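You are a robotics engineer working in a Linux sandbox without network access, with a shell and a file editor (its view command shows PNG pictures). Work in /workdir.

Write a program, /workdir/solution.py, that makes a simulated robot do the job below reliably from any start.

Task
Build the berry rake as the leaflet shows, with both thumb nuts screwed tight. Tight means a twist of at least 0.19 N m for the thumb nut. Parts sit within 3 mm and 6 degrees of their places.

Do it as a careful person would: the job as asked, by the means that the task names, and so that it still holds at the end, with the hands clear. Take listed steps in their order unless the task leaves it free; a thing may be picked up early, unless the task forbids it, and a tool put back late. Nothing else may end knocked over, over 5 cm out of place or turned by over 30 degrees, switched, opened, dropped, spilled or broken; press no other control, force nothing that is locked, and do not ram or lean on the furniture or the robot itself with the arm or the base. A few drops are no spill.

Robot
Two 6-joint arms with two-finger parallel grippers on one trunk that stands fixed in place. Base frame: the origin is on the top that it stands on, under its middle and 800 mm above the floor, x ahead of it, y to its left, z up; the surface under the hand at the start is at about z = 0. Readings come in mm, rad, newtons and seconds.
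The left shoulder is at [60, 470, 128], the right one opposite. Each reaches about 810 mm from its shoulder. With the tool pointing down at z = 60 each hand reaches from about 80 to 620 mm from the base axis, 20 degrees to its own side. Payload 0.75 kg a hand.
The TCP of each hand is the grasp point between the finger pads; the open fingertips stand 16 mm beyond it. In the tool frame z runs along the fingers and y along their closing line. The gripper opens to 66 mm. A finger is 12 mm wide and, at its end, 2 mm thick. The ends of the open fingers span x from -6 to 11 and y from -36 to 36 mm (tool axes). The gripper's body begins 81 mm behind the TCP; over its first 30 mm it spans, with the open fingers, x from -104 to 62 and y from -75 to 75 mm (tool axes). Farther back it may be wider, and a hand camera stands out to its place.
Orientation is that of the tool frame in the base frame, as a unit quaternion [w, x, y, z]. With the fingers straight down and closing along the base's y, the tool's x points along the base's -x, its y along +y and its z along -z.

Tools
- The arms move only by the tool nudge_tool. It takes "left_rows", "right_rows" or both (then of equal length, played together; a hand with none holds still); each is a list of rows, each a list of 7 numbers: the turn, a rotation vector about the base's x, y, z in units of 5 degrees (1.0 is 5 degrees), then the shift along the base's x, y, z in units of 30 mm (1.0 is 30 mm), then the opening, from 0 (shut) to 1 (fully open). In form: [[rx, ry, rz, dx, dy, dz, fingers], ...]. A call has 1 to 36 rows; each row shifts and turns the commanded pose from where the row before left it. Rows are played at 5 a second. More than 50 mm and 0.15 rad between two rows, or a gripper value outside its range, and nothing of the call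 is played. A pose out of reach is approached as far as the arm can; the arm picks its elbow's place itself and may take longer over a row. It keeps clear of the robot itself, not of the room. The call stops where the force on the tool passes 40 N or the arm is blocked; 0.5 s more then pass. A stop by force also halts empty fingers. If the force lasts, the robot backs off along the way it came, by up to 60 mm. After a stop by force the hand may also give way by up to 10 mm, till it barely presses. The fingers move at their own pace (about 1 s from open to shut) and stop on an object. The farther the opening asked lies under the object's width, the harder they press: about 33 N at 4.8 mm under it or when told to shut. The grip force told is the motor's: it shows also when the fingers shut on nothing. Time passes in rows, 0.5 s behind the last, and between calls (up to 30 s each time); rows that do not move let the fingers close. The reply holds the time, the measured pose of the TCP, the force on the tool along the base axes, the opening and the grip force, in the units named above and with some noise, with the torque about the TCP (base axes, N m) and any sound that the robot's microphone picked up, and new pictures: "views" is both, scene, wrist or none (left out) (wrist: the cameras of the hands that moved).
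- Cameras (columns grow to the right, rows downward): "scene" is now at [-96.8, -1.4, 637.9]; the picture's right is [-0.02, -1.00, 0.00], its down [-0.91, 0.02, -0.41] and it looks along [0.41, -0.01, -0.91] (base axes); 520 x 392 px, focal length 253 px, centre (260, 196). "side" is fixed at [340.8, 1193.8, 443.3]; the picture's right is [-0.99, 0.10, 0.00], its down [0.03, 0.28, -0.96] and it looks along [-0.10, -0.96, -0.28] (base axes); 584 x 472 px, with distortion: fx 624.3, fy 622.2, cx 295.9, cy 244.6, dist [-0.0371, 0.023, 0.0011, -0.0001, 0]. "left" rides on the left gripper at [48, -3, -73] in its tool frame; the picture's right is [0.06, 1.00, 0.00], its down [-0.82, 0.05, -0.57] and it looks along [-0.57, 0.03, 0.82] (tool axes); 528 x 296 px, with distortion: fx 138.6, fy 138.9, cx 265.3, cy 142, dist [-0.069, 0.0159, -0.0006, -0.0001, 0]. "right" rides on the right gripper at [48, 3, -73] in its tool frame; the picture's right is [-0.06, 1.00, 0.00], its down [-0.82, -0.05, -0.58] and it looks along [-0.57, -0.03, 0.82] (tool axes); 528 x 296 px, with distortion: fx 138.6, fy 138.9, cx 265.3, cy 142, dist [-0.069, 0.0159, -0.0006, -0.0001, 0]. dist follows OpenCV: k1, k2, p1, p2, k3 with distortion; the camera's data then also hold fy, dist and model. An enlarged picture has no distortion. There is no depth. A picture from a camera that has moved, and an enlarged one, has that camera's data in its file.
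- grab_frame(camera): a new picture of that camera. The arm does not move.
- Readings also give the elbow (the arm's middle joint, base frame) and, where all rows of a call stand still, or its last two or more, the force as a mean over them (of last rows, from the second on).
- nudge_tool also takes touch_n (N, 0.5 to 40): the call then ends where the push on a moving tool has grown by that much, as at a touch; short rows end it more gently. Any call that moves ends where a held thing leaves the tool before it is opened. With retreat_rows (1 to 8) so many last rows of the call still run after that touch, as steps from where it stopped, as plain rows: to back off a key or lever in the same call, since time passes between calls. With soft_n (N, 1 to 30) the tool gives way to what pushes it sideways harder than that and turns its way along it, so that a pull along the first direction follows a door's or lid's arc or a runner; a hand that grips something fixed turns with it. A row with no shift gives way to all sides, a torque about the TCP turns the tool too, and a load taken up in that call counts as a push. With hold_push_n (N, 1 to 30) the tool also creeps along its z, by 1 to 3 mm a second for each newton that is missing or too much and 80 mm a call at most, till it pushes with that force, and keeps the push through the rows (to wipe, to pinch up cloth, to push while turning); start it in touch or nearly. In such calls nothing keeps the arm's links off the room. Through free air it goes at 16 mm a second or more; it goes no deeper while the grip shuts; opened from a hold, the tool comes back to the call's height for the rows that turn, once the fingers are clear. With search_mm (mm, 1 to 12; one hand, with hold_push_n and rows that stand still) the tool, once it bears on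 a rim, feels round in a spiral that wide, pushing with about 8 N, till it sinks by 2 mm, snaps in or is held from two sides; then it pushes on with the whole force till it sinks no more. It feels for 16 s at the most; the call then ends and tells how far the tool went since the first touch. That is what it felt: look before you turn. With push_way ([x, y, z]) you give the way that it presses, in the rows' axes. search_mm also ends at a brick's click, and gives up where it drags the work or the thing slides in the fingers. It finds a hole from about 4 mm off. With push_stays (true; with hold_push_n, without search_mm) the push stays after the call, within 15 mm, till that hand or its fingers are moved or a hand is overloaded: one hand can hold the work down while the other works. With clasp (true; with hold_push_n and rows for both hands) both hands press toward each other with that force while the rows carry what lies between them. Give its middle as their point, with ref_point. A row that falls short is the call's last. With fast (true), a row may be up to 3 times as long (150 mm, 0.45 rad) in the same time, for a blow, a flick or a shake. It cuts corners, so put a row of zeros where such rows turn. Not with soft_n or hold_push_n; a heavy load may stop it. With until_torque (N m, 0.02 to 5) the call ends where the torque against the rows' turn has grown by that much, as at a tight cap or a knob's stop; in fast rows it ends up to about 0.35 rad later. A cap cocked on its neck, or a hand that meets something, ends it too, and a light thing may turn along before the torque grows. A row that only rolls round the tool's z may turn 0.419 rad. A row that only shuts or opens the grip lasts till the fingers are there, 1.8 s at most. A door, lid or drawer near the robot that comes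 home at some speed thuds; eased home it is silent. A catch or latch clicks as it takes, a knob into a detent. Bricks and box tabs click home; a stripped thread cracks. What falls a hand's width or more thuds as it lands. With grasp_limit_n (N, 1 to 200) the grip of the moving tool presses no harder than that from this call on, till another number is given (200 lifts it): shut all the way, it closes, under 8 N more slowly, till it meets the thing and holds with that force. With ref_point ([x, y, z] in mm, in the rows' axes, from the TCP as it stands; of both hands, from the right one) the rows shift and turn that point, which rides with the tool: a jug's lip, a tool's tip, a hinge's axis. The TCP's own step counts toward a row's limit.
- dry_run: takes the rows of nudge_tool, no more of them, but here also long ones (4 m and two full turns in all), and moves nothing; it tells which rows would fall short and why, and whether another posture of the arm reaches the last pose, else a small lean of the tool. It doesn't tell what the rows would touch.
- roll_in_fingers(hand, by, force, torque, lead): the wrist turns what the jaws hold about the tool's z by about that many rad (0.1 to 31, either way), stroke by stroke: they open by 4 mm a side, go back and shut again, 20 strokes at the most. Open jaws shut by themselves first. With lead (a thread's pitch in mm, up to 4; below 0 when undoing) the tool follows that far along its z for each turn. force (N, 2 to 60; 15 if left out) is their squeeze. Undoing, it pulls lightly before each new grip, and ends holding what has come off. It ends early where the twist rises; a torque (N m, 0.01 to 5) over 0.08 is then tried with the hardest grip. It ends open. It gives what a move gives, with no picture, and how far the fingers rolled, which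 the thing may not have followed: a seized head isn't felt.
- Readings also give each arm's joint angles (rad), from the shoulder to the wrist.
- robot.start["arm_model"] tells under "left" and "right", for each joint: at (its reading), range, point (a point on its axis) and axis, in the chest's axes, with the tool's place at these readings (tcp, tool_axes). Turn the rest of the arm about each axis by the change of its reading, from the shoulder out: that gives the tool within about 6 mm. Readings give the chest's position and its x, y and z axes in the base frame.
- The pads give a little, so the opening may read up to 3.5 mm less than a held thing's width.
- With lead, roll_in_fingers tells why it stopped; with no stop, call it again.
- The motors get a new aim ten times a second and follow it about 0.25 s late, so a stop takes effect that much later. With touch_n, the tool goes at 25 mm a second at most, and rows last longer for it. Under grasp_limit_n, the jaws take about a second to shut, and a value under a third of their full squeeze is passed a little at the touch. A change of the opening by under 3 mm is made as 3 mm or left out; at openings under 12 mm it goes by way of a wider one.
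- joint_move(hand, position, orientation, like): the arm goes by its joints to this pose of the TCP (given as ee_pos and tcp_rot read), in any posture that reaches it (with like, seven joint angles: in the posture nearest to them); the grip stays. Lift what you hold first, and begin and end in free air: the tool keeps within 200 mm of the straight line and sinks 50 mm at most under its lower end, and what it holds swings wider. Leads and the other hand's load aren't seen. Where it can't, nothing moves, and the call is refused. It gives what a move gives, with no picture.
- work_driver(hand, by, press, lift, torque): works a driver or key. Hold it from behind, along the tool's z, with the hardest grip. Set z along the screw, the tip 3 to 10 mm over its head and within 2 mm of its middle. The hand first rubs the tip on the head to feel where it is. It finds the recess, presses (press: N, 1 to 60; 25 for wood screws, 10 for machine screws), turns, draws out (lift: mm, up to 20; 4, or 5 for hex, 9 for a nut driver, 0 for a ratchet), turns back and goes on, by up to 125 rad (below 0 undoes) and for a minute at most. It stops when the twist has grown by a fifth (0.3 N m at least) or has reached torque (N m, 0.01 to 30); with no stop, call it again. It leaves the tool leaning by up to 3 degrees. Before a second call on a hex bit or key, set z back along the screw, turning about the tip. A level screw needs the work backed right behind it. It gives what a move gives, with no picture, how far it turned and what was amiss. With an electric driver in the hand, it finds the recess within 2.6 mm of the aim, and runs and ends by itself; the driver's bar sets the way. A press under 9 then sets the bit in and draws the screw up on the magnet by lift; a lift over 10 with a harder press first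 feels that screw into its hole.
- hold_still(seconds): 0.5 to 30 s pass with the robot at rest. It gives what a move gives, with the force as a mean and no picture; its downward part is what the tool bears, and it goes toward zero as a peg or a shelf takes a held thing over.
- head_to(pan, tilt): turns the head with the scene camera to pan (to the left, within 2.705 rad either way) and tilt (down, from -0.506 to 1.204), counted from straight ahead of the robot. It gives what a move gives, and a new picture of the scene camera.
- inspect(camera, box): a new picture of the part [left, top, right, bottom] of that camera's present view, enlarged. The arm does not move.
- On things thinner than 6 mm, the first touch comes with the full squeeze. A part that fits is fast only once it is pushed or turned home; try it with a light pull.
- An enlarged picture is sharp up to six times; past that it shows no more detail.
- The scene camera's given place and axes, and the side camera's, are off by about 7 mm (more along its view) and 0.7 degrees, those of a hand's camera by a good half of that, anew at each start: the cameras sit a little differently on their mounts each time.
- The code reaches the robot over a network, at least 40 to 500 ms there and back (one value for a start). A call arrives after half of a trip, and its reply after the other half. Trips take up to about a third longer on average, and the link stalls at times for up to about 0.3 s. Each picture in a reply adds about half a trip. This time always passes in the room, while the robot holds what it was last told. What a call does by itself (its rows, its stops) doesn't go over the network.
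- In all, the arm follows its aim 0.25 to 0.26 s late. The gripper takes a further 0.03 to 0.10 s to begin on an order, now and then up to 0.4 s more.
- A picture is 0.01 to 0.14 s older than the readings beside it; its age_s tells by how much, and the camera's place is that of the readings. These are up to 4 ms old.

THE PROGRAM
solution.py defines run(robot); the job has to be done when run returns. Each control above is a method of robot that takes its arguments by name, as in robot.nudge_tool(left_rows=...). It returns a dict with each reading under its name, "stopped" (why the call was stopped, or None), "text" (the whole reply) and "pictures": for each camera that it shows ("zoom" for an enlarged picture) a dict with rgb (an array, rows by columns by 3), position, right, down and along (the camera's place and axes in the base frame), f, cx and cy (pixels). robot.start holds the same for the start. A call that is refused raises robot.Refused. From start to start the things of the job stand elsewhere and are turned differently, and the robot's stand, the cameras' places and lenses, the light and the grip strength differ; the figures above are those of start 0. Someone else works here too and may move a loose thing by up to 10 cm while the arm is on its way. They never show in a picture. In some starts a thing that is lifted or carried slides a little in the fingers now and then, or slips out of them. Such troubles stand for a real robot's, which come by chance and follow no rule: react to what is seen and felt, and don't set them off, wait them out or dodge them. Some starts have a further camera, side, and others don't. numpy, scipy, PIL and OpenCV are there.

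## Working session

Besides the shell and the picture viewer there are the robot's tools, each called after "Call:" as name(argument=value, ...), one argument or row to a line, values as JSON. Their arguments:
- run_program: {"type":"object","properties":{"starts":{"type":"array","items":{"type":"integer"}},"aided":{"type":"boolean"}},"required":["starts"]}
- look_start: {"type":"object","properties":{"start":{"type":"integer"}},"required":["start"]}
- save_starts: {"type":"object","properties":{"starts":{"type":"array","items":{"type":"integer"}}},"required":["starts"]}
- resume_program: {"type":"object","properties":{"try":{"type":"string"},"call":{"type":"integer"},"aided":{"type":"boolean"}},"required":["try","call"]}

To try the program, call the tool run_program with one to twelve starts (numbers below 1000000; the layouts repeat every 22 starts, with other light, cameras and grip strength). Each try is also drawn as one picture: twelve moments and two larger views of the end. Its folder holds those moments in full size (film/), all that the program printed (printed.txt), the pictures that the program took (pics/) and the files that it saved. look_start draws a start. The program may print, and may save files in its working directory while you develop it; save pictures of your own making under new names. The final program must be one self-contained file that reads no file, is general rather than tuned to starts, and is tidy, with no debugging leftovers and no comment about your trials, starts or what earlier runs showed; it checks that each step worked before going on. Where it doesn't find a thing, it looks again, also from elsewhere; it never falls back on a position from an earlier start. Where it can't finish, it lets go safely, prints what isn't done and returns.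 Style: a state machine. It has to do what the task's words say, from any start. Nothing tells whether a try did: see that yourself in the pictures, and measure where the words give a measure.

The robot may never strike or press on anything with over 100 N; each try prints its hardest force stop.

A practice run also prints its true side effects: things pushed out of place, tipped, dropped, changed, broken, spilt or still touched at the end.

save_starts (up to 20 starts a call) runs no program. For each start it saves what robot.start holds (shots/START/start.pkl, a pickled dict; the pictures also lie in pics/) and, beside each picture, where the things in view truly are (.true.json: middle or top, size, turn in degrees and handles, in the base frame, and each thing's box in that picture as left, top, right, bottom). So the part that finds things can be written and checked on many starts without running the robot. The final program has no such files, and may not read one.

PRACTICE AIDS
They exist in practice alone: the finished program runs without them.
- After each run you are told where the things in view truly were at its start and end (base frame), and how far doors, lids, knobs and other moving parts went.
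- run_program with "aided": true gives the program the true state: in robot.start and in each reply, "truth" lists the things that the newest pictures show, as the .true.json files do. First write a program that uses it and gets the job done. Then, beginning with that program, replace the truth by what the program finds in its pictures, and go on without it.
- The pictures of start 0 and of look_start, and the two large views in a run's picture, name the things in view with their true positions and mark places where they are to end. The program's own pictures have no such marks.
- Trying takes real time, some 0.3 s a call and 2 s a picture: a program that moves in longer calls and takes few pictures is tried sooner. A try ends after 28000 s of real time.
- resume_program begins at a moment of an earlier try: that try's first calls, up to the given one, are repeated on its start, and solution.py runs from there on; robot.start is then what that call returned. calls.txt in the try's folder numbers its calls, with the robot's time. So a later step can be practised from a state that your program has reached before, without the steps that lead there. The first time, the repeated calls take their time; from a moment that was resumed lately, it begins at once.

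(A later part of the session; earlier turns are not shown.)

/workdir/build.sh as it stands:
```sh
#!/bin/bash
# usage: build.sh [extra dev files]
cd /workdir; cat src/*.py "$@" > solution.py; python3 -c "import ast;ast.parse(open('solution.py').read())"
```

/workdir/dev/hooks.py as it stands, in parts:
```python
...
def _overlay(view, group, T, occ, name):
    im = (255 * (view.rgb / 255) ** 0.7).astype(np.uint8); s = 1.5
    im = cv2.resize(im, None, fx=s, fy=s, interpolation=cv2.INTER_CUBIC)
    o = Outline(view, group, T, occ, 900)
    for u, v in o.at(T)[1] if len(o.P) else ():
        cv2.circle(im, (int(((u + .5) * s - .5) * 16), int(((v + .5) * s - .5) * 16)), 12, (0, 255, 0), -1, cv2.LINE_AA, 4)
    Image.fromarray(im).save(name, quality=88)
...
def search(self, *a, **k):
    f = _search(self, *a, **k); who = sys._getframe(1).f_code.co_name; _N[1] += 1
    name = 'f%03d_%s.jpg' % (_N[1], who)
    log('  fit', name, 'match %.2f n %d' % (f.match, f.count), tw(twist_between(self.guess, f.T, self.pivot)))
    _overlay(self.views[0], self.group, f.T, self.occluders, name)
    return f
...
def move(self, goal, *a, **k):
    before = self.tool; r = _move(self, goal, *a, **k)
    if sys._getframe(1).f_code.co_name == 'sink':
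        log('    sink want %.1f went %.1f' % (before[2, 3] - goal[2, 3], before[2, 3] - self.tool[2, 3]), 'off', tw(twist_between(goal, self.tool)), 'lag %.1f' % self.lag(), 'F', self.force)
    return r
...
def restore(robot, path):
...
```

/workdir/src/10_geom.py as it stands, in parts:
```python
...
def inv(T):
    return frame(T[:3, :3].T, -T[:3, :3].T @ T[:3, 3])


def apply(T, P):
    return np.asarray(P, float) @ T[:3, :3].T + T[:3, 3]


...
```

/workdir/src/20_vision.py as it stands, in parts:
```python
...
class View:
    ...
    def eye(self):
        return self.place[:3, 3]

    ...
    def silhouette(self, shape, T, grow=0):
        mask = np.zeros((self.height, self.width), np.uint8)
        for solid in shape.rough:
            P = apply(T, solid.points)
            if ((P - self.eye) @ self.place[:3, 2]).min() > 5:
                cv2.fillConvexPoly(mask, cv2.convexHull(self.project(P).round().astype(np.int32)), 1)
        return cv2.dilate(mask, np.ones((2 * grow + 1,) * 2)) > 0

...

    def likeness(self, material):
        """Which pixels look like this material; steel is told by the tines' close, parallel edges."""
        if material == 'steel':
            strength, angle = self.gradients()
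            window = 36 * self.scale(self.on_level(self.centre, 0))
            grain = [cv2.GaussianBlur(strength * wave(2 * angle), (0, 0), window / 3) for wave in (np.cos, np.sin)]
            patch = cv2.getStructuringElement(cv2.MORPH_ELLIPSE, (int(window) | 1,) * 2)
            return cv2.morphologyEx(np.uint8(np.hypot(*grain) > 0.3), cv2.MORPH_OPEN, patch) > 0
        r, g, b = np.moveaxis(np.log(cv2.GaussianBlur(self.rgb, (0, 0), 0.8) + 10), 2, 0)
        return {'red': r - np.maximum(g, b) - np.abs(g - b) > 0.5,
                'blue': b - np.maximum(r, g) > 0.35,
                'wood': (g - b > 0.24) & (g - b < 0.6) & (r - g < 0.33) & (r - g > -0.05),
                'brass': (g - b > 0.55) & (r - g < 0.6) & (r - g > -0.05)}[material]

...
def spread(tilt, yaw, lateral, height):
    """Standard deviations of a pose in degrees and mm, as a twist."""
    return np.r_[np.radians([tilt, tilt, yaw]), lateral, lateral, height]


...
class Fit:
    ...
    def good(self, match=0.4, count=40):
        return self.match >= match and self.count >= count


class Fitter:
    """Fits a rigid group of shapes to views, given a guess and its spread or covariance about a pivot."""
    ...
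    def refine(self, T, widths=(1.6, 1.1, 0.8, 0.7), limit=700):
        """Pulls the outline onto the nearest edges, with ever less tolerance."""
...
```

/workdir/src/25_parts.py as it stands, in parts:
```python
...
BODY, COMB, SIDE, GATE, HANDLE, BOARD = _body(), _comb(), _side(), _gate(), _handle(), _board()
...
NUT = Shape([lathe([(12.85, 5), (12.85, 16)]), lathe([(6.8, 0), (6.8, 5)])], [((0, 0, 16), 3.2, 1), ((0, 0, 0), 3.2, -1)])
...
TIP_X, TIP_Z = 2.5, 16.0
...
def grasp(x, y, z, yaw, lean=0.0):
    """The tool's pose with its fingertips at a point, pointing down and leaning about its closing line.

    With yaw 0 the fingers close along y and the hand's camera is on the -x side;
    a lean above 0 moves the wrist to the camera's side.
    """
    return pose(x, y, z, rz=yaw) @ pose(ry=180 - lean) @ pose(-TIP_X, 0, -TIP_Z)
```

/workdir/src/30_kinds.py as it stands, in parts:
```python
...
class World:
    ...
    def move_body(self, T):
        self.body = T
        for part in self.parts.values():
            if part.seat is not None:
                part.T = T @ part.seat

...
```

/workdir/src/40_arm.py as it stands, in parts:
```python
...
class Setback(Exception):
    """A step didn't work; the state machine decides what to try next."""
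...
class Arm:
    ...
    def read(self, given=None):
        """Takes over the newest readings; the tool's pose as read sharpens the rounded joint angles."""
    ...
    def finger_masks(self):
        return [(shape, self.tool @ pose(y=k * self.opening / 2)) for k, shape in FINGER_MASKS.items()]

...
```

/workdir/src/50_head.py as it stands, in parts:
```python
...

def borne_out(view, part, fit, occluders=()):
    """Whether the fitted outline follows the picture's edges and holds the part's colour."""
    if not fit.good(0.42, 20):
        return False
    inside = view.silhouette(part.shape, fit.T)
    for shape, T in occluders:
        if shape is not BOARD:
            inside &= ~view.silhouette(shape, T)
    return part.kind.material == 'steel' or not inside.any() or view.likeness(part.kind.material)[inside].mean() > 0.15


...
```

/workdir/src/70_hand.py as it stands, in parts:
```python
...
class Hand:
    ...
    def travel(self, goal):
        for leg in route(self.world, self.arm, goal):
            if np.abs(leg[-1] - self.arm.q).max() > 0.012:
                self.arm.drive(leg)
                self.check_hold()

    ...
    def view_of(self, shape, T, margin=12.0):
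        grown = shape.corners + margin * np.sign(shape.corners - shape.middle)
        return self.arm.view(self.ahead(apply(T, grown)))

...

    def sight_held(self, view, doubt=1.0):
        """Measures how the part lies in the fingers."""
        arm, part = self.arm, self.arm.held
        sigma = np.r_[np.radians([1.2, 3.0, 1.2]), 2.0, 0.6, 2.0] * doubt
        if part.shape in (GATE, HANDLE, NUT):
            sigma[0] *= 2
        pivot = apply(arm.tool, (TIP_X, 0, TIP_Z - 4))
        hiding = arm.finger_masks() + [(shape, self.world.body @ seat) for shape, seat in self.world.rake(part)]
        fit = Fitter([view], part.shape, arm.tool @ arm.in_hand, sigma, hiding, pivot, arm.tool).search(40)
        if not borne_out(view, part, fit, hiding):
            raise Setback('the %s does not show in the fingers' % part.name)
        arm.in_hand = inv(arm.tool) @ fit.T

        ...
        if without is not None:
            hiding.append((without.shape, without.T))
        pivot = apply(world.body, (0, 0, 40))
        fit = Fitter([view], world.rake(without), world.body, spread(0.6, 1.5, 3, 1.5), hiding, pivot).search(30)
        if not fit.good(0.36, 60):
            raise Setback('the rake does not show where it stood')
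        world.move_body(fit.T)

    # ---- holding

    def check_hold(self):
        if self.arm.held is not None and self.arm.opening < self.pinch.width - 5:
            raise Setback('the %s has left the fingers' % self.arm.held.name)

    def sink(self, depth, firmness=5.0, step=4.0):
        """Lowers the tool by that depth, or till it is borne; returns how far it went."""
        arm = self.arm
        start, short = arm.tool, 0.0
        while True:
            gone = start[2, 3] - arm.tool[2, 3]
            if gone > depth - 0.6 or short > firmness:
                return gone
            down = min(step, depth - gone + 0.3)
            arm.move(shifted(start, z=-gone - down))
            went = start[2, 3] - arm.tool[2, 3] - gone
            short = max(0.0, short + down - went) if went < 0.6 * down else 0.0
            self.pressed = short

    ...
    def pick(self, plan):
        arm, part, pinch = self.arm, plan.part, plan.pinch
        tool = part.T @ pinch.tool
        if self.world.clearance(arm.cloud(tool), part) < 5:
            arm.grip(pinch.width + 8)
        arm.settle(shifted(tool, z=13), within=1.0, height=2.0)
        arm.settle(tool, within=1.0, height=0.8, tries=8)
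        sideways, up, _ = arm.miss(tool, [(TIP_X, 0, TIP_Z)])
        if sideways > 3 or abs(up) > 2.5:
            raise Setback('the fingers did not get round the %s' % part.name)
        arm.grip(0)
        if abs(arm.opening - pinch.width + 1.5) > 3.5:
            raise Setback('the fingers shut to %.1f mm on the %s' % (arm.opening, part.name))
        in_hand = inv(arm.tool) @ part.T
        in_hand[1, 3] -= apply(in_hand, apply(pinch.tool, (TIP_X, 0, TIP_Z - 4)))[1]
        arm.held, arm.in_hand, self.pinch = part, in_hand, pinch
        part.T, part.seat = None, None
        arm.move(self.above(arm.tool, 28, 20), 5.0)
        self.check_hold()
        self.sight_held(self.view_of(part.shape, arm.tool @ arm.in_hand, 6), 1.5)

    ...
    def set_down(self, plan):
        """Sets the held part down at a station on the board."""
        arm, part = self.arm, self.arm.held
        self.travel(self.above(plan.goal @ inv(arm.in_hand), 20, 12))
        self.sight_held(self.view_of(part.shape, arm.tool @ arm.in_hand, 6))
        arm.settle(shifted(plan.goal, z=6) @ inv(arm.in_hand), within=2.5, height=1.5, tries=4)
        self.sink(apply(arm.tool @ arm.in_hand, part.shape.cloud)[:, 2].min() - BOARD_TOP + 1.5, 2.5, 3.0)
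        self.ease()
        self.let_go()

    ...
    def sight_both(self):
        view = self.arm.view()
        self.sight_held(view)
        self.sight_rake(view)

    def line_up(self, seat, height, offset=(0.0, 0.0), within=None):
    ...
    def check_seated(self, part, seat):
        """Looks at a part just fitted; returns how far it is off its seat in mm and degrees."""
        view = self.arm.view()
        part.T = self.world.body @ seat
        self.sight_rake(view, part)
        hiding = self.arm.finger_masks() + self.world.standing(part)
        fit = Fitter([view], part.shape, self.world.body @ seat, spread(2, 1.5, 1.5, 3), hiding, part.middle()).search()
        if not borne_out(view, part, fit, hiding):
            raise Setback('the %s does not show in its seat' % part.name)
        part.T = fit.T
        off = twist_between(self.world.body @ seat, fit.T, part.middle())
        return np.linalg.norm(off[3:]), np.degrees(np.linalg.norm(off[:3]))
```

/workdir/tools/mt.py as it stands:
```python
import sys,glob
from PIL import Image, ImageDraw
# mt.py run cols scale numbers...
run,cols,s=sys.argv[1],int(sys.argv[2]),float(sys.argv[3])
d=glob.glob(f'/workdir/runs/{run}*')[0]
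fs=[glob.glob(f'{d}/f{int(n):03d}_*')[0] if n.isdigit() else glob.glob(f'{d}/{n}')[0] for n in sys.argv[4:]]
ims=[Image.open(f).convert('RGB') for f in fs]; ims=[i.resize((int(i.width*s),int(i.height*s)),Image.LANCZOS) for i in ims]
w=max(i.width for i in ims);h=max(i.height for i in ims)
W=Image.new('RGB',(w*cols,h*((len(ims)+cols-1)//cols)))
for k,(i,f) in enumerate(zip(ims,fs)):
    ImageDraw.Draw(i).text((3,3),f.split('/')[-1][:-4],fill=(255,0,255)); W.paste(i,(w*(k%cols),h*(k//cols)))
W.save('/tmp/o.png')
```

View /tmp/o.png

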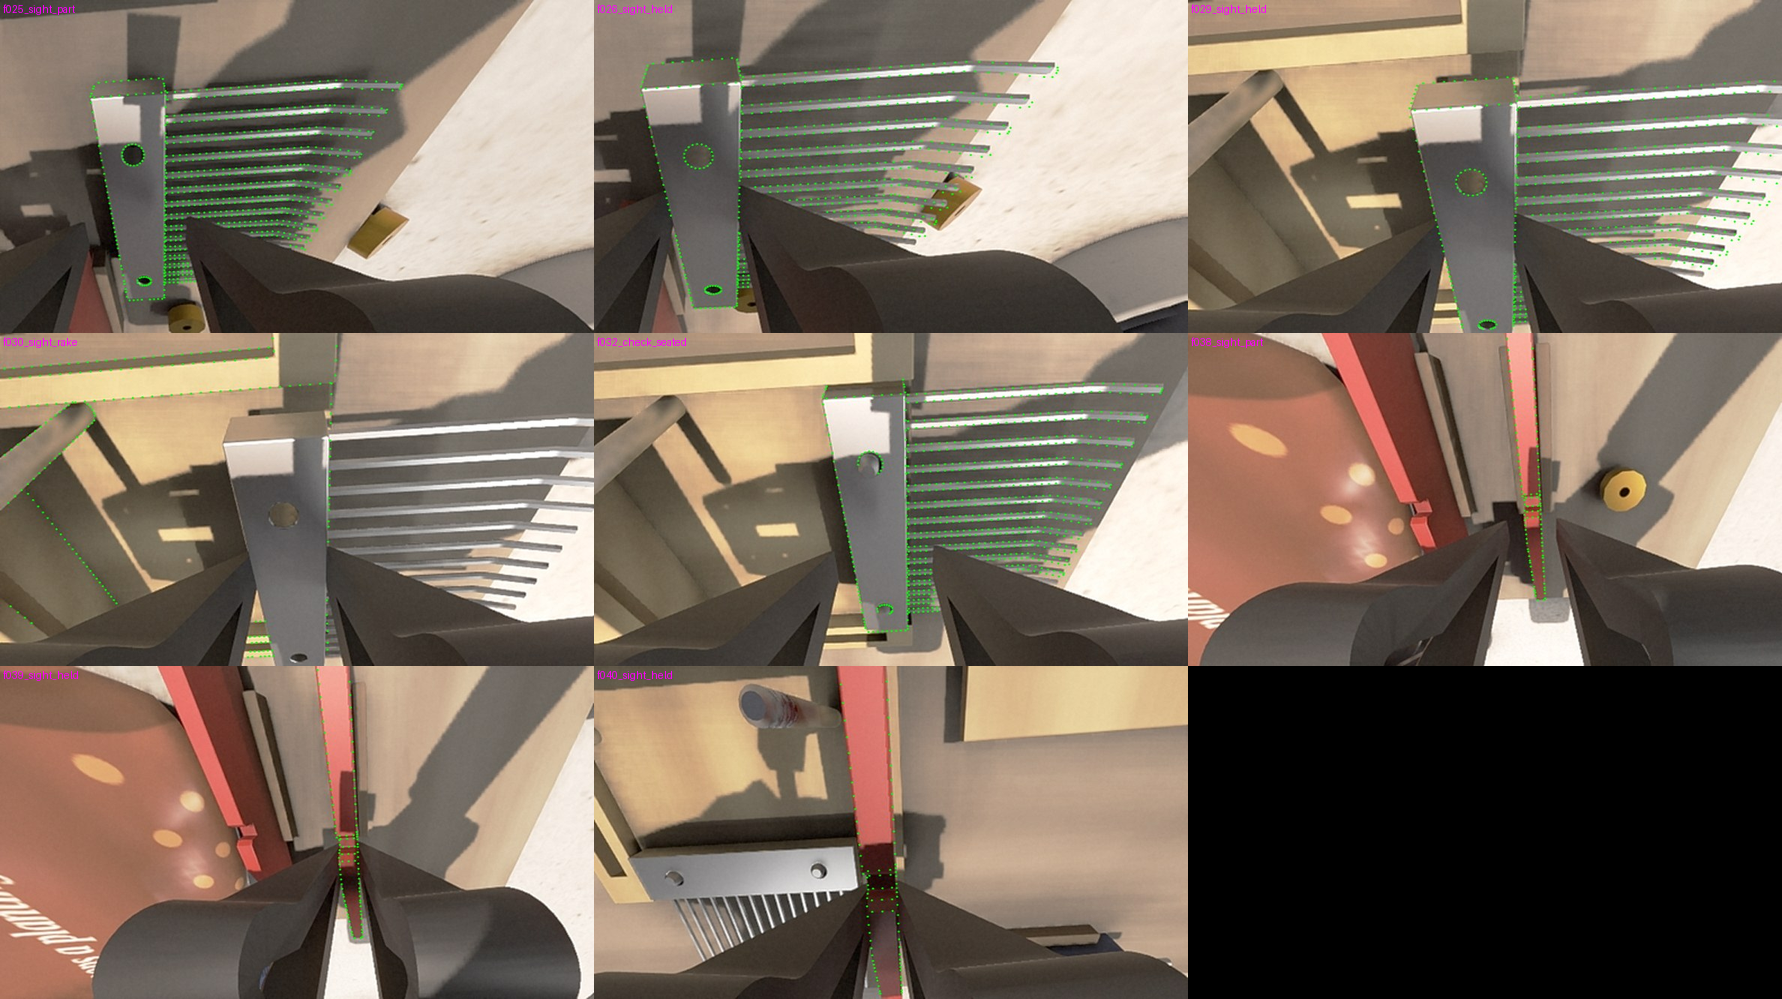

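```bash
cd /workdir && python3 - <<'E'
p='src/20_vision.py'; s=open(p).read()
s=s.replace('''    def likeness(self, material):''','''    def likeness(self, material, strictness=1.0):''')
s=s.replace("- np.abs(g - b) > 0.5,","- np.abs(g - b) > 0.5 * strictness,").replace("b - np.maximum(r, g) > 0.35,","b - np.maximum(r, g) > 0.35 * strictness,")
s=s.replace("'wood': (g - b > 0.24) & (g - b < 0.6) & (r - g < 0.33) & (r - g > -0.05),","'wood': (g - b > 0.24 * strictness) & (g - b < 0.6 / strictness) & (np.abs(r - g - 0.14) < 0.19 / strictness),")
s=s.replace("'brass': (g - b > 0.55) & (r - g < 0.6) & (r - g > -0.05)}","'brass': (g - b > 0.55 * strictness) & (np.abs(r - g - 0.27) < 0.33 / strictness)}")
open(p,'w').write(s)
p='src/50_head.py'; s=open(p).read()
s=s.replace("view.likeness(part.kind.material)[inside].mean() > 0.15","view.likeness(part.kind.material, 0.5)[inside].mean() > 0.15")
open(p,'w').write(s)
p='src/70_hand.py'; s=open(p).read()
a=s.index('    def sight_held'); b=s.index('    # ---- holding')
s=s[:a]+'''    def sight_held(self, doubt=1.0, more=()):
        """Measures how the part lies in the fingers."""
        arm, part = self.arm, self.arm.held
        views = [self.view_of(part.shape, arm.tool @ arm.in_hand, 6), *more]
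        sigma = np.r_[np.radians([0.5, 3.0, 1.0]), 2.0, 0.5, 2.0] * doubt
        if part.shape in (GATE, HANDLE, NUT):
            sigma[0] *= 4
        pivot = apply(arm.tool, (TIP_X, 0, TIP_Z - 4))
        hiding = arm.finger_masks() + [(shape, self.world.body @ seat) for shape, seat in self.world.rake(part)]
        fit = Fitter(views, part.shape, arm.tool @ arm.in_hand, sigma, hiding, pivot, arm.tool).search(40)
        if not borne_out(views[0], part, fit, hiding):
            raise Setback('the %s does not show in the fingers' % part.name)
        arm.in_hand = inv(arm.tool) @ fit.T

    def sight_rake(self, more=(), without=None):
        """Measures where the rake stands: roughly by all of it, then finely by its body."""
        arm, world = self.arm, self.world
        views = [self.view_of(BODY, world.body, 5), *more]
        hiding = arm.finger_masks() + ([(arm.held.shape, arm.tool @ arm.in_hand)] if arm.held else [])
        if without is not None:
            hiding.append((without.shape, without.T))
        pivot, rake = apply(world.body, (0, 0, 40)), world.rake(without)
        fit = Fitter(views, rake, world.body, spread(0.6, 1.5, 3, 1.5), hiding, pivot).search(30)
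        if not fit.good(0.36, 60):
            raise Setback('the rake does not show where it stood')
        hiding += [(shape, fit.T @ seat) for shape, seat in rake[1:]]
        world.move_body(Fitter(views, BODY, fit.T, spread(0.3, 0.4, 0.6, 0.6), hiding, pivot).refine(fit.T).T)

'''+s[b:]
s=s.replace("self.sight_held(self.view_of(part.shape, arm.tool @ arm.in_hand, 6), 1.5)","self.sight_held(1.5)")
s=s.replace("self.sight_held(self.view_of(part.shape, arm.tool @ arm.in_hand, 6))","self.sight_held()")
s=s.replace('''        view = self.arm.view()
        self.sight_held(view)
        self.sight_rake(view)''','''        close = [self.arm.view()]
        self.sight_held(more=close)
        self.sight_rake(close)''')
s=s.replace('''        view = self.arm.view()
        part.T = self.world.body @ seat
        self.sight_rake(view, part)
''','''        part.T = self.world.body @ seat
        view = self.view_of(part.shape, part.T)
        self.sight_rake([view], part)
''')
s=s.replace("def sink(self, depth, firmness=5.0, step=4.0):","def sink(self, depth, firmness=3.5, step=3.0):")
open(p,'w').write(s)
E
./build.sh dev/hooks.py
```

```text
(no output)
```

Call:
run_program(
  starts=[16],
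)

```text
start 16: the program ran to its end; ended at 620 s after 437 calls; force stops 0; side effects: rake gate is still touched; picture: runs/010_start16/film.png
truly, at the start (base frame, mm): steel comb middle [263.0, -105.0, 20.0], turned -90.0 degrees; red side middle [383.0, -15.0, 41.0], turned -90.0 degrees; red side middle [328.0, -15.0, 41.0], turned -90.0 degrees; blue gate middle [223.0, -405.0, 30.0], turned -90.0 degrees; top board middle [363.0, -427.0, 28.0], turned -90.0 degrees; rake handle middle [346.0, -555.0, 42.0], turned 0.0 degrees; thumb nut middle [175.0, -82.0, 10.0], turned -19.0 degrees; thumb nut middle [271.0, -16.0, 21.0], turned 47.0 degrees; measuring jug middle [475.0, 440.0, 73.0], turned 0.0 degrees; plant label middle [328.0, 435.0, 1.0], turned -90.0 degrees; ball of twine middle [316.0, 347.0, 35.0], turned -96.0 degrees; dry leaf middle [426.0, 639.0, 2.0], turned -48.0 degrees; potting scoop middle [220.0, 346.0, 21.0], turned -91.0 degrees; measuring spoon middle [510.0, 306.0, 4.0], turned -25.0 degrees; small spray bottle trigger middle [280.0, -714.0, 180.0], turned to -0.0 degrees (shut 0.0, open 20.0); mycorrhizae pouch middle [459.0, 178.0, 54.0], turned -121.0 degrees
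truly, at the end (base frame, mm): steel comb middle [259.0, -263.0, 30.0], turned -90.0 degrees; red side middle [306.0, -198.0, 51.0], turned 0.0 degrees; red side middle [305.0, -329.0, 51.0], turned 0.0 degrees; blue gate middle [317.0, -264.0, 71.0], turned -90.0 degrees; top board middle [363.0, -427.0, 28.0], turned -90.0 degrees; rake handle middle [346.0, -555.0, 42.0], turned 0.0 degrees; thumb nut middle [175.0, -82.0, 10.0], turned -19.0 degrees; thumb nut middle [271.0, -16.0, 21.0], turned 47.0 degrees; rake body middle [338.0, -264.0, 62.0], turned -90.0 degrees; rake parts board middle [298.0, -255.0, 15.0], turned -90.0 degrees; berry rake leaflet middle [525.0, -355.0, 133.0], turned -90.0 degrees; potting scoop middle [220.0, 346.0, 21.0], turned -91.0 degrees; ball of twine middle [316.0, 347.0, 35.0], turned -96.0 degrees; plant label middle [328.0, 435.0, 1.0], turned -90.0 degrees; measuring jug middle [475.0, 440.0, 73.0], turned 0.0 degrees; drip manifold middle [175.0, -195.0, -258.0], turned -90.0 degrees
truly, parts that move: small spray bottle trigger turns from 0 (shut) to 20 (open) degrees: -0 at the start, -0 to -0 on the way, -0 at the end
[437] fit: the gate does not show in the fingers
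```

```bash
cd /workdir && sed -n '/PICK near/,$p' runs/010_start16/log.txt | grep -v "confirm\|CHOOSE\|LOCATE\|PLAN" | sed 's/match /m/; s/\.jpg//; s/  */ /g' | cut -c1-120 | head -150
```

```text
[141 213] == PICK near side right cost 0.2 lean 0 yaw 90 ->[ 293.68 -325.02 22.74]
[144 223] fit f039_sight_part m0.73 n 110 [ 0.51 0.12 0.06 -0.32 0.48 -1.15]
[145 225] settle True 1 1.19/-1.1/0.3
[146 225] fit f040_sight_part m0.75 n 106 [ 0.1 0.06 -0.06 0.25 0.18 -0.28]
[149 230] settle True 3 0.67/0.0/0.5
[158 242] settle False 9 1.10/0.2/0.6
[159 244] grip 0.0 -> 6.8 force 33
[161 246] fit f041_sight_held m0.72 n 100 [-0.1 0.01 -0.17 0.09 0.38 -0.02]
[161 246] == FIT 
[166 255] fit f042_sight_held m0.61 n 188 [ 0.1 -0.76 -0.09 1.13 -0.19 1.67]
[167 255] fit f043_sight_rake m0.62 n 1016 [ 0.06 0.15 -0.05 -0.38 0.41 -0.48]
[168 259] settle True 1 0.72/0.3/0.3
[170 259] fit f044_sight_held m0.56 n 188 [ 0.01 0.63 0.17 -0.29 0.09 -0.39]
[171 259] fit f045_sight_rake m0.59 n 1016 [ 0.01 -0.07 -0.03 0.03 -0.08 -0.23]
[191 288] settle False 20 1.41/0.1/0.4
[192 289] sink want 3.0 went 1.0 off [ 0.26 -0.33 0.05 1.91 0.03 1.97] lag 2.5 F [0.4 1.8 2.4]
[193 290] sink want 3.0 went 2.4 off [ 0.09 0.01 0.03 -0.16 -0.41 0.6 ] lag 3.1 F [ 1.4 -0.7 2. ]
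[194 292] sink want 3.0 went 3.2 off [-0.01 -0.07 0.01 0.04 -0.3 -0.16] lag 2.9 F [ 1. -0.4 2.7]
[195 293] sink want 3.0 went 3.3 off [-0.13 0.01 -0.12 0.08 -0.02 -0.26] lag 2.7 F [ 1. -1.5 2.7]
[196 294] sink want 3.0 went 3.1 off [-0.11 -0.05 -0.14 0.08 -0.3 -0.12] lag 2.5 F [ 0.4 -0.1 4.2]
[197 297] grip 16.0 -> 15.8 force 0
[198 299] == VERIFY 
[200 299] fit f046_sight_rake m0.65 n 1190 [ 0.09 0.04 0.05 0.21 0.63 -0.2 ]
[200 299] fit f047_check_seated m0.69 n 103 [-0.05 0.04 -0.07 -0.17 -0.03 0.08]
[200 299] PRINT the near side sits 0.2 mm and 0.1 degrees off its place
[206 311] == PICK far side right cost 1.0 lean 0 yaw -90 ->[ 292.15 -193.77 22.5 ]
[209 320] fit f051_sight_part m0.71 n 131 [ 0.42 -0.26 0.12 0.41 -0.03 1.58]
[210 323] settle True 1 1.29/-1.2/0.3
[211 323] fit f052_sight_part m0.62 n 132 [-0.1 0.16 0.11 0.24 -0.22 0.35]
[212 325] settle True 1 0.83/0.8/0.2
[213 327] settle True 1 0.49/-0.1/0.3
[214 329] grip 0.0 -> 6.8 force 33
[216 331] fit f053_sight_held m0.72 n 123 [-0.27 -0.04 0.07 0.08 -0.23 -0.8 ]
[216 331] == FIT 
[221 340] fit f054_sight_held m0.59 n 210 [ 0.16 -1.44 -0. -0.36 0.06 0.4 ]
[222 340] fit f055_sight_rake m0.57 n 1146 [-0.12 0.71 -0.15 1.08 0.1 -0.16]
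[224 345] settle True 2 0.75/-0.2/0.1
[226 345] fit f056_sight_held m0.60 n 210 [ 0.05 -0.01 -0.04 -0.01 0.02 0.06]
[227 345] fit f057_sight_rake m0.55 n 1128 [-0.05 0.05 -0.07 0.35 -0.17 -0.2 ]
[247 374] settle False 20 0.92/0.3/0.3
[248 375] sink want 3.0 went 1.2 off [ 0.11 -0.12 -0.03 0.31 -0.04 1.84] lag 0.9 F [0.3 1. 4.4]
[249 376] sink want 3.0 went 0.7 off [ 0.17 -0.17 0.08 -0.36 0.35 2.31] lag 3.2 F [-1.4 -0.6 7.3]
[252 380] settle True 2 1.00/0.5/0.2
[254 380] fit f058_sight_held m0.59 n 210 [ 0.02 -0.37 -0.03 -0.15 0.02 0.29]
[255 380] fit f059_sight_rake m0.55 n 1132 [-0.09 0.1 -0.27 0.11 -0.59 0.01]
[257 385] settle True 2 0.20/-0.9/0.2
[258 386] sink want 3.0 went 2.4 off [ 0.08 -0.11 -0.01 1.12 0.96 0.58] lag -0.4 F [-1.5 -1.3 2.6]
[259 388] sink want 3.0 went 2.0 off [ 0.14 -0.31 0.05 1.06 0.46 0.97] lag 0.6 F [0.5 1.3 5.3]
[260 389] sink want 3.0 went 1.1 off [ 0.24 -0.25 -0.1 0.36 0.42 1.86] lag 2.4 F [ 1.1 -0.1 4.1]
[261 390] sink want 3.0 went 2.9 off [ 0.11 0.01 -0.07 -0.27 0.16 0.15] lag 2.5 F [-0.5 0.9 5.1]
[262 392] sink want 3.0 went 0.7 off [ 0.19 0.13 -0.11 -0.47 0.36 2.26] lag 4.7 F [-3. -2.8 9. ]
[263 393] sink want 3.0 went 0.1 off [ 0.2 0.02 -0.02 -0.33 0.6 2.94] lag 7.5 F [-1.6 -1.4 16.1]
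[266 397] settle True 2 1.43/1.0/0.3
[268 397] fit f060_sight_held m0.55 n 218 [ 0.03 -2.02 -0.35 0.66 -0.07 -0.05]
[269 397] fit f061_sight_rake m0.55 n 1133 [ 0. 0.18 0.12 0.36 -0.84 0.08]
[288 424] settle True 19 0.14/1.0/0.2
[289 425] sink want 3.0 went 0.7 off [ 0.19 -0.17 -0.06 0.82 0.81 2.32] lag 0.6 F [-0.4 -0.6 2.4]
[290 427] sink want 3.0 went 2.6 off [-0.13 -0.31 0.04 2.08 0.24 0.4 ] lag 1.0 F [0.4 0.1 1.9]
[291 428] sink want 3.0 went 2.9 off [-0.04 -0.09 -0.06 0.17 -0.18 0.06] lag 1.1 F [1.6 1.7 3.6]
[292 429] sink want 3.0 went 1.7 off [ 0.11 0.05 -0.21 -0.8 0.12 1.32] lag 2.4 F [-0.1 -0.6 7.2]
[293 430] sink want 3.0 went 0.0 off [ 0.29 -0.09 -0.16 -0.65 0.27 2.95] lag 5.3 F [ 0. 0.3 13.7]
[296 435] settle True 2 0.59/-0.1/0.1
[298 435] fit f062_sight_held m0.54 n 227 [ 0.06 -3.85 0.21 0.42 -0.06 -0.39]
[299 435] fit f063_sight_rake m0.55 n 1137 [-0.08 0.08 0.21 0.03 -0.82 -0.02]
[320 464] settle False 21 0.49/0.1/0.2
[321 466] sink want 3.0 went 2.6 off [ 0.17 -0.23 -0.05 -0.1 -0.19 0.43] lag 0.6 F [0.2 2. 1.9]
[322 467] sink want 3.0 went 2.4 off [-0.05 0.12 -0.13 -0.48 -0.32 0.61] lag 1.2 F [-1.4 -1.5 4.7]
[323 468] sink want 3.0 went 2.5 off [ 0.05 -0.03 0.06 0.06 -0.01 0.45] lag 1.7 F [-0.1 1. 6.2]
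[324 470] sink want 3.0 went 1.5 off [ 0.05 -0.13 0.07 0.42 0.23 1.49] lag 3.1 F [-0.5 -0.5 7.5]
[325 471] sink want 3.0 went -0.0 off [ 0.12 -0.09 0.02 0.4 0.33 3.05] lag 6.1 F [-1.5 -1.3 10.8]
[328 475] settle True 2 0.62/-0.2/0.3
[330 475] fit f064_sight_held m0.54 n 232 [ 0.17 -3.79 0.13 0.24 0.03 -0.11]
[331 475] fit f065_sight_rake m0.56 n 1140 [-0.09 -0.09 0.4 -0.44 -0.77 0.2 ]
[334 482] settle True 3 0.06/0.1/0.2
[335 483] sink want 3.0 went 1.8 off [ 0.44 -0.24 0.29 0.85 1.18 1.17] lag -0.9 F [-2.2 -1.1 1.5]
[336 484] sink want 3.0 went 1.4 off [ 0.15 -0.35 0.21 1.32 0.27 1.57] lag 0.6 F [0.7 0.3 2.4]
[337 486] sink want 3.0 went 2.3 off [-0.07 -0.08 -0.52 0.6 -0.09 0.69] lag 1.3 F [1.6 2. 4.4]
[338 487] sink want 3.0 went 2.2 off [ 0.06 0.04 0.04 -0.73 -0.51 0.84] lag 2.1 F [0.9 1. 4.3]
[339 488] sink want 3.0 went 1.7 off [ 0.11 0.08 0.09 -1.38 0.13 1.28] lag 3.3 F [-0.4 -1.1 8.3]
[340 490] sink want 3.0 went 0.0 off [ 0.22 0.15 0.03 -1.25 0.16 2.98] lag 6.2 F [-4.3 -3. 14.3]
[346 498] settle True 5 0.81/-0.8/0.3
[348 498] fit f066_sight_held m0.58 n 239 [ 0.13 -4.21 0.02 0.52 -0. -0.46]
[349 498] fit f067_sight_rake m0.59 n 1215 [-0.1 0.09 0.23 0.16 -0.48 -0.09]
[355 508] settle True 6 0.23/-0.4/0.3
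[356 510] sink want 3.0 went 1.8 off [ 0.35 -0.38 -0.01 0.96 0.67 1.2 ] lag -0.4 F [0.9 0.9 1.7]
[357 511] sink want 3.0 went 2.8 off [ 0.09 0.05 -0.04 0.4 0.6 0.22] lag -0.3 F [0.5 0.2 2.1]
[358 512] sink want 3.0 went 2.9 off [ 0.11 0.3 0. -1.39 -0.2 0.15] lag -0.2 F [1.6 2.2 4.4]
[359 513] sink want 3.0 went 1.1 off [-0.03 0.41 0.13 -2.1 0.02 1.9 ] lag 1.7 F [-2.9 -1.6 5.4]
[360 515] sink want 3.0 went 2.2 off [ 0.14 -0.03 0.08 -0.23 1.01 0.79] lag 2.5 F [-1.9 2.4 6.7]
[361 516] sink want 3.0 went -0.0 off [ 0.28 -0.04 0.07 -0.09 0.98 3.02] lag 5.4 F [ 0.3 2.4 15.2]
[362 517] sink want 3.0 went 0.2 off [ 0.41 -0.29 -0.21 -0.11 0.8 2.85] lag 8.2 F [ 0. 0. 16.6]
[365 521] settle True 2 0.85/0.2/0.3
[367 521] fit f068_sight_held m0.56 n 246 [ 0.08 -2.83 -0.11 0.14 0. 0.18]
[368 521] fit f069_sight_rake m0.60 n 1329 [ 0. 0.2 0.08 2.95 -2.02 -0.13]
[383 544] settle True 15 0.21/-0.8/0.2
[384 545] sink want 3.0 went 1.8 off [-0.01 -0.07 -0.09 -0.14 -0.27 1.17] lag 0.3 F [0.2 0.7 2.2]
[385 546] sink want 3.0 went 2.9 off [ 0.02 -0.12 -0.2 -0.36 -0.43 0.05] lag 0.4 F [0.6 1.8 2.5]
[386 548] sink want 3.0 went 1.6 off [ 0.09 0.28 -0.04 -1.22 0.26 1.37] lag 1.7 F [-3.3 -1.5 4.7]
[387 549] sink want 3.0 went 1.9 off [-0.15 0.03 0.37 -0.89 0.42 1.12] lag 2.9 F [-2.5 -0.6 6.5]
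[388 550] sink want 3.0 went 2.6 off [-0.04 0.09 0.21 -0.99 1.16 0.39] lag 3.2 F [-2.3 0. 6.4]
[389 551] sink want 3.0 went -0.0 off [ 0.19 0.21 -0.02 -1.11 1.26 3.02] lag 6.1 F [ 0.9 2.1 14.1]
[390 553] sink want 3.0 went 0.1 off [ 0.42 -0.05 -0.02 -1.06 1.17 2.94] lag 9.1 F [-0.3 0.7 17.7]
[394 558] settle True 3 0.37/-0.2/0.3
[396 558] fit f070_sight_held m0.56 n 253 [ 0.19 -3.6 0.23 0.46 -0.03 -0.67]
[397 558] fit f071_sight_rake m0.59 n 1340 [-0.07 -0.01 0.1 3.45 -2.94 0.24]
[402 567] settle True 5 0.23/0.0/0.3
[403 569] sink want 3.0 went 1.9 off [ 0.29 -0.25 0.25 0.65 0.37 1.11] lag -0.2 F [1.2 0.4 1.3]
[404 570] sink want 3.0 went 3.1 off [ 0.06 0. -0.05 -0.08 -0.2 -0.11] lag -0.4 F [0.8 1.4 3.3]
[405 571] sink want 3.0 went 1.4 off [ 0.08 -0. -0.14 -0.2 -0.1 1.59] lag 1.2 F [1.1 0.7 5.3]
[406 572] sink want 3.0 went 1.4 off [-0.1 -0.08 0.23 -1.53 0.66 1.63] lag 2.8 F [-1. 1. 5.1]
[407 574] sink want 3.0 went 3.2 off [-0.01 0.39 0.13 -1.75 1.22 -0.18] lag 2.5 F [-2.2 0.2 6.7]
[408 575] sink want 2.8 went 0.5 off [ 0.32 0.48 -0.05 -1.82 0.98 2.29] lag 4.8 F [ 0.5 2.7 14.6]
[409 576] sink want 2.3 went 0.1 off [ 0.39 0.37 -0.09 -1.8 0.84 2.15] lag 6.8 F [-4. 0. 16.7]
[411 579] grip 16.0 -> 15.6 force 0
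[412 582] == VERIFY 
[414 582] fit f072_sight_rake m0.64 n 1349 [ 0.01 0.28 -1.6 2.69 -0.01 -0.18]
[414 582] fit f073_check_seated m0.69 n 129 [ 0.29 0.05 0.16 -0.89 0.33 0.8 ]
[414 582] PRINT the far side sits 1.2 mm and 0.3 degrees off its place
[418 590] == PICK gate right cost 0.0 lean 0 yaw 90 ->[ 314.2 -268.4 71.57]
[421 598] fit f075_sight_part m0.67 n 111 [-0.08 -0.01 -0.13 -0.3 -0.07 -1.15]
[422 600] settle True 1 0.31/-1.9/0.4
[423 600] fit f076_sight_part m0.68 n 108 [ 0.08 0.01 -0. 0.11 -0.08 0.18]
[424 602] settle True 1 0.43/-0.2/0.2
[425 604] settle True 1 0.60/0.6/0.3
[426 606] grip 0.0 -> 6.8 force 33
[428 608] fit f077_sight_held m0.65 n 91 [ 0.44 0.04 0.04 0.11 -0.22 -0.36]
[428 608] == FIT 
[433 615] fit f078_sight_held m0.76 n 158 [-0.95 -0.18 0.01 -0.08 0.11 0.86]
[434 615] fit f079_sight_rake m0.66 n 1285 [ 0.37 0.16 -0.09 -0.89 0.9 1.31]
[435 619] settle True 1 1.09/0.4/0.5
[437 619] fit f080_sight_held m0.75 n 158 [ 0.05 -0.12 0.06 -0.03 0.01 0.08]
[437 619] PRINT fit: the gate does not show in the fingers
[437 619] == RECOVER 
```

```bash
cd /workdir && python3 tools/mt.py 010 3 0.8 44 45 47 56 57 62 70 73 80
```

```text
(no output)
```

View /tmp/o.png

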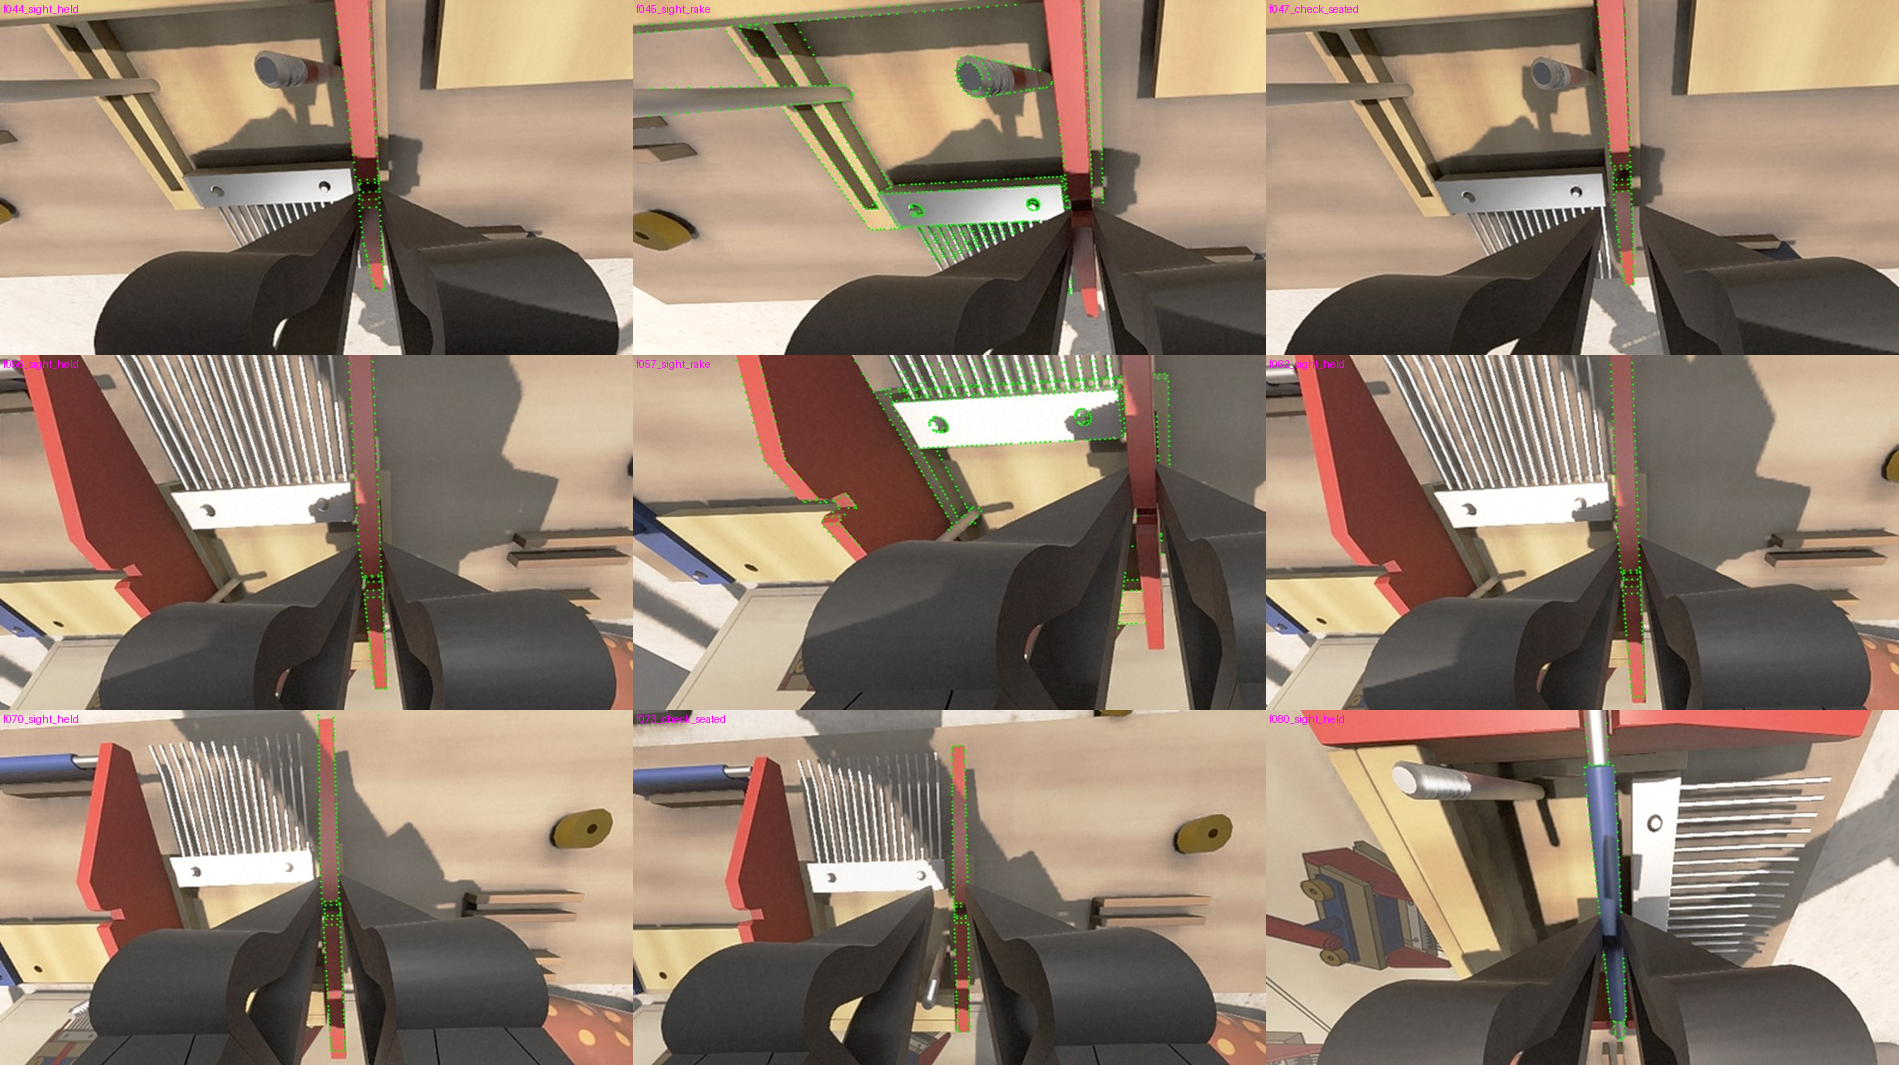

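```bash
cd /workdir && ls runs/010_start16/*.pkl | tr '\n' ' ' | sed 's#runs/010_start16/##g'; sed -n '214,217p' runs/010_start16/calls.txt | cut -c1-150; python3 - <<'E'
p='src/50_head.py'; s=open(p).read()
s=s.replace('''def borne_out(view, part, fit, occluders=()):''','''def borne_out(view, part, fit, fingers=()):''')
s=s.replace('''    for shape, T in occluders:
        if shape is not BOARD:
            inside &= ~view.silhouette(shape, T)
''','''    for shape, T in fingers:
        inside &= ~view.silhouette(shape, T)
''')
open(p,'w').write(s)
p='src/70_hand.py'; s=open(p).read()
s=s.replace("part, fit, hiding)","part, fit, self.arm.finger_masks())")
open(p,'w').write(s)
E
cat > dev/x1.py <<'E'
def run(robot):
    job, st = restore(robot, '/workdir/runs/010_start16/state_216.pkl')
    h = job.hands['right']; a = h.arm; L = job.hands['left']
    h.travel(grasp(260, 0, 130, -90))
    T = a.tool @ a.in_hand
    v = job.head.view(apply(T, [(30, 0, 0)])); _overlay(v, [(SIDE, np.eye(4))], T, [], 'a.jpg')
    for i, p in enumerate([(150, 60, 80, -20, 0), (200, 110, 60, -80, 25)]):
        L.arm.move(grasp(p[0], p[1] + 60, 200, p[3], 0), 30); L.arm.move(grasp(*p), 20)
        for j, x in enumerate((-10, 70)):
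            v = L.arm.view(apply(T, [(x - 25, 0, -15), (x + 25, 0, 25)])); _overlay(v, [(SIDE, np.eye(4))], T, [], 'b%d%d.jpg' % (i, j))
E
./build.sh dev/hooks.py dev/x1.py
```

```text
state_132.pkl state_134.pkl state_141.pkl state_161.pkl state_198.pkl state_200.pkl state_206.pkl state_216.pkl state_412.pkl state_414.pkl state_418.pkl state_428.pkl state_437.pkl state_80.pkl state_83.pkl state_93.pkl 214 328.6 s nudge_tool
215 331.0 s nudge_tool
216 331.4 s inspect
217 334.2 s nudge_tool
```

Call:
resume_program(
  try="010_start16",
  call=216,
)

```text
start 16: the program ran to its end; ended at 351 s after 12 calls; force stops 0; side effects: rake side is still touched; picture: runs/011_start16/film.png
truly, at the start (base frame, mm): steel comb middle [263.0, -105.0, 20.0], turned -90.0 degrees; red side middle [383.0, -15.0, 41.0], turned -90.0 degrees; red side middle [328.0, -15.0, 41.0], turned -90.0 degrees; blue gate middle [223.0, -405.0, 30.0], turned -90.0 degrees; top board middle [363.0, -427.0, 28.0], turned -90.0 degrees; rake handle middle [346.0, -555.0, 42.0], turned 0.0 degrees; thumb nut middle [175.0, -82.0, 10.0], turned -19.0 degrees; thumb nut middle [271.0, -16.0, 21.0], turned 47.0 degrees; measuring jug middle [475.0, 440.0, 73.0], turned 0.0 degrees; plant label middle [328.0, 435.0, 1.0], turned -90.0 degrees; ball of twine middle [316.0, 347.0, 35.0], turned -96.0 degrees; dry leaf middle [426.0, 639.0, 2.0], turned -48.0 degrees; potting scoop middle [220.0, 346.0, 21.0], turned -91.0 degrees; measuring spoon middle [510.0, 306.0, 4.0], turned -25.0 degrees; small spray bottle trigger middle [280.0, -714.0, 180.0], turned to -0.0 degrees (shut 0.0, open 20.0); mycorrhizae pouch middle [459.0, 178.0, 54.0], turned -121.0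 degrees
truly, at the end (base frame, mm): steel comb middle [250.0, -255.0, 30.0], turned -90.0 degrees; red side middle [265.0, 6.0, 118.0], turned -91.0 degrees; red side middle [296.0, -320.0, 51.0], turned 0.0 degrees; blue gate middle [223.0, -405.0, 30.0], turned -90.0 degrees; top board middle [363.0, -427.0, 28.0], turned -90.0 degrees; rake handle middle [346.0, -555.0, 42.0], turned 0.0 degrees; thumb nut middle [175.0, -82.0, 10.0], turned -19.0 degrees; thumb nut middle [271.0, -16.0, 21.0], turned 47.0 degrees; potting scoop middle [220.0, 346.0, 21.0], turned -91.0 degrees; ball of twine middle [316.0, 347.0, 35.0], turned -96.0 degrees; mycorrhizae pouch middle [459.0, 178.0, 54.0], turned -121.0 degrees; rake parts board middle [298.0, -255.0, 15.0], turned -90.0 degrees; rake body middle [328.0, -254.0, 62.0], turned -90.0 degrees; pouch top middle [519.0, 143.0, 127.0]; plant label middle [328.0, 435.0, 1.0], turned -90.0 degrees; measuring spoon middle [510.0, 306.0, 4.0], turned -25.0 degrees
truly, parts that move: small spray bottle trigger turns from 0 (shut) to 20 (open) degrees: -0 at the start, -0 to -0 on the way, -0 at the end
```

```bash
cd /workdir && python3 tools/mt.py 011 3 0.8 a.jpg b00.jpg b01.jpg b10.jpg b11.jpg
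```

```text
(no output)
```

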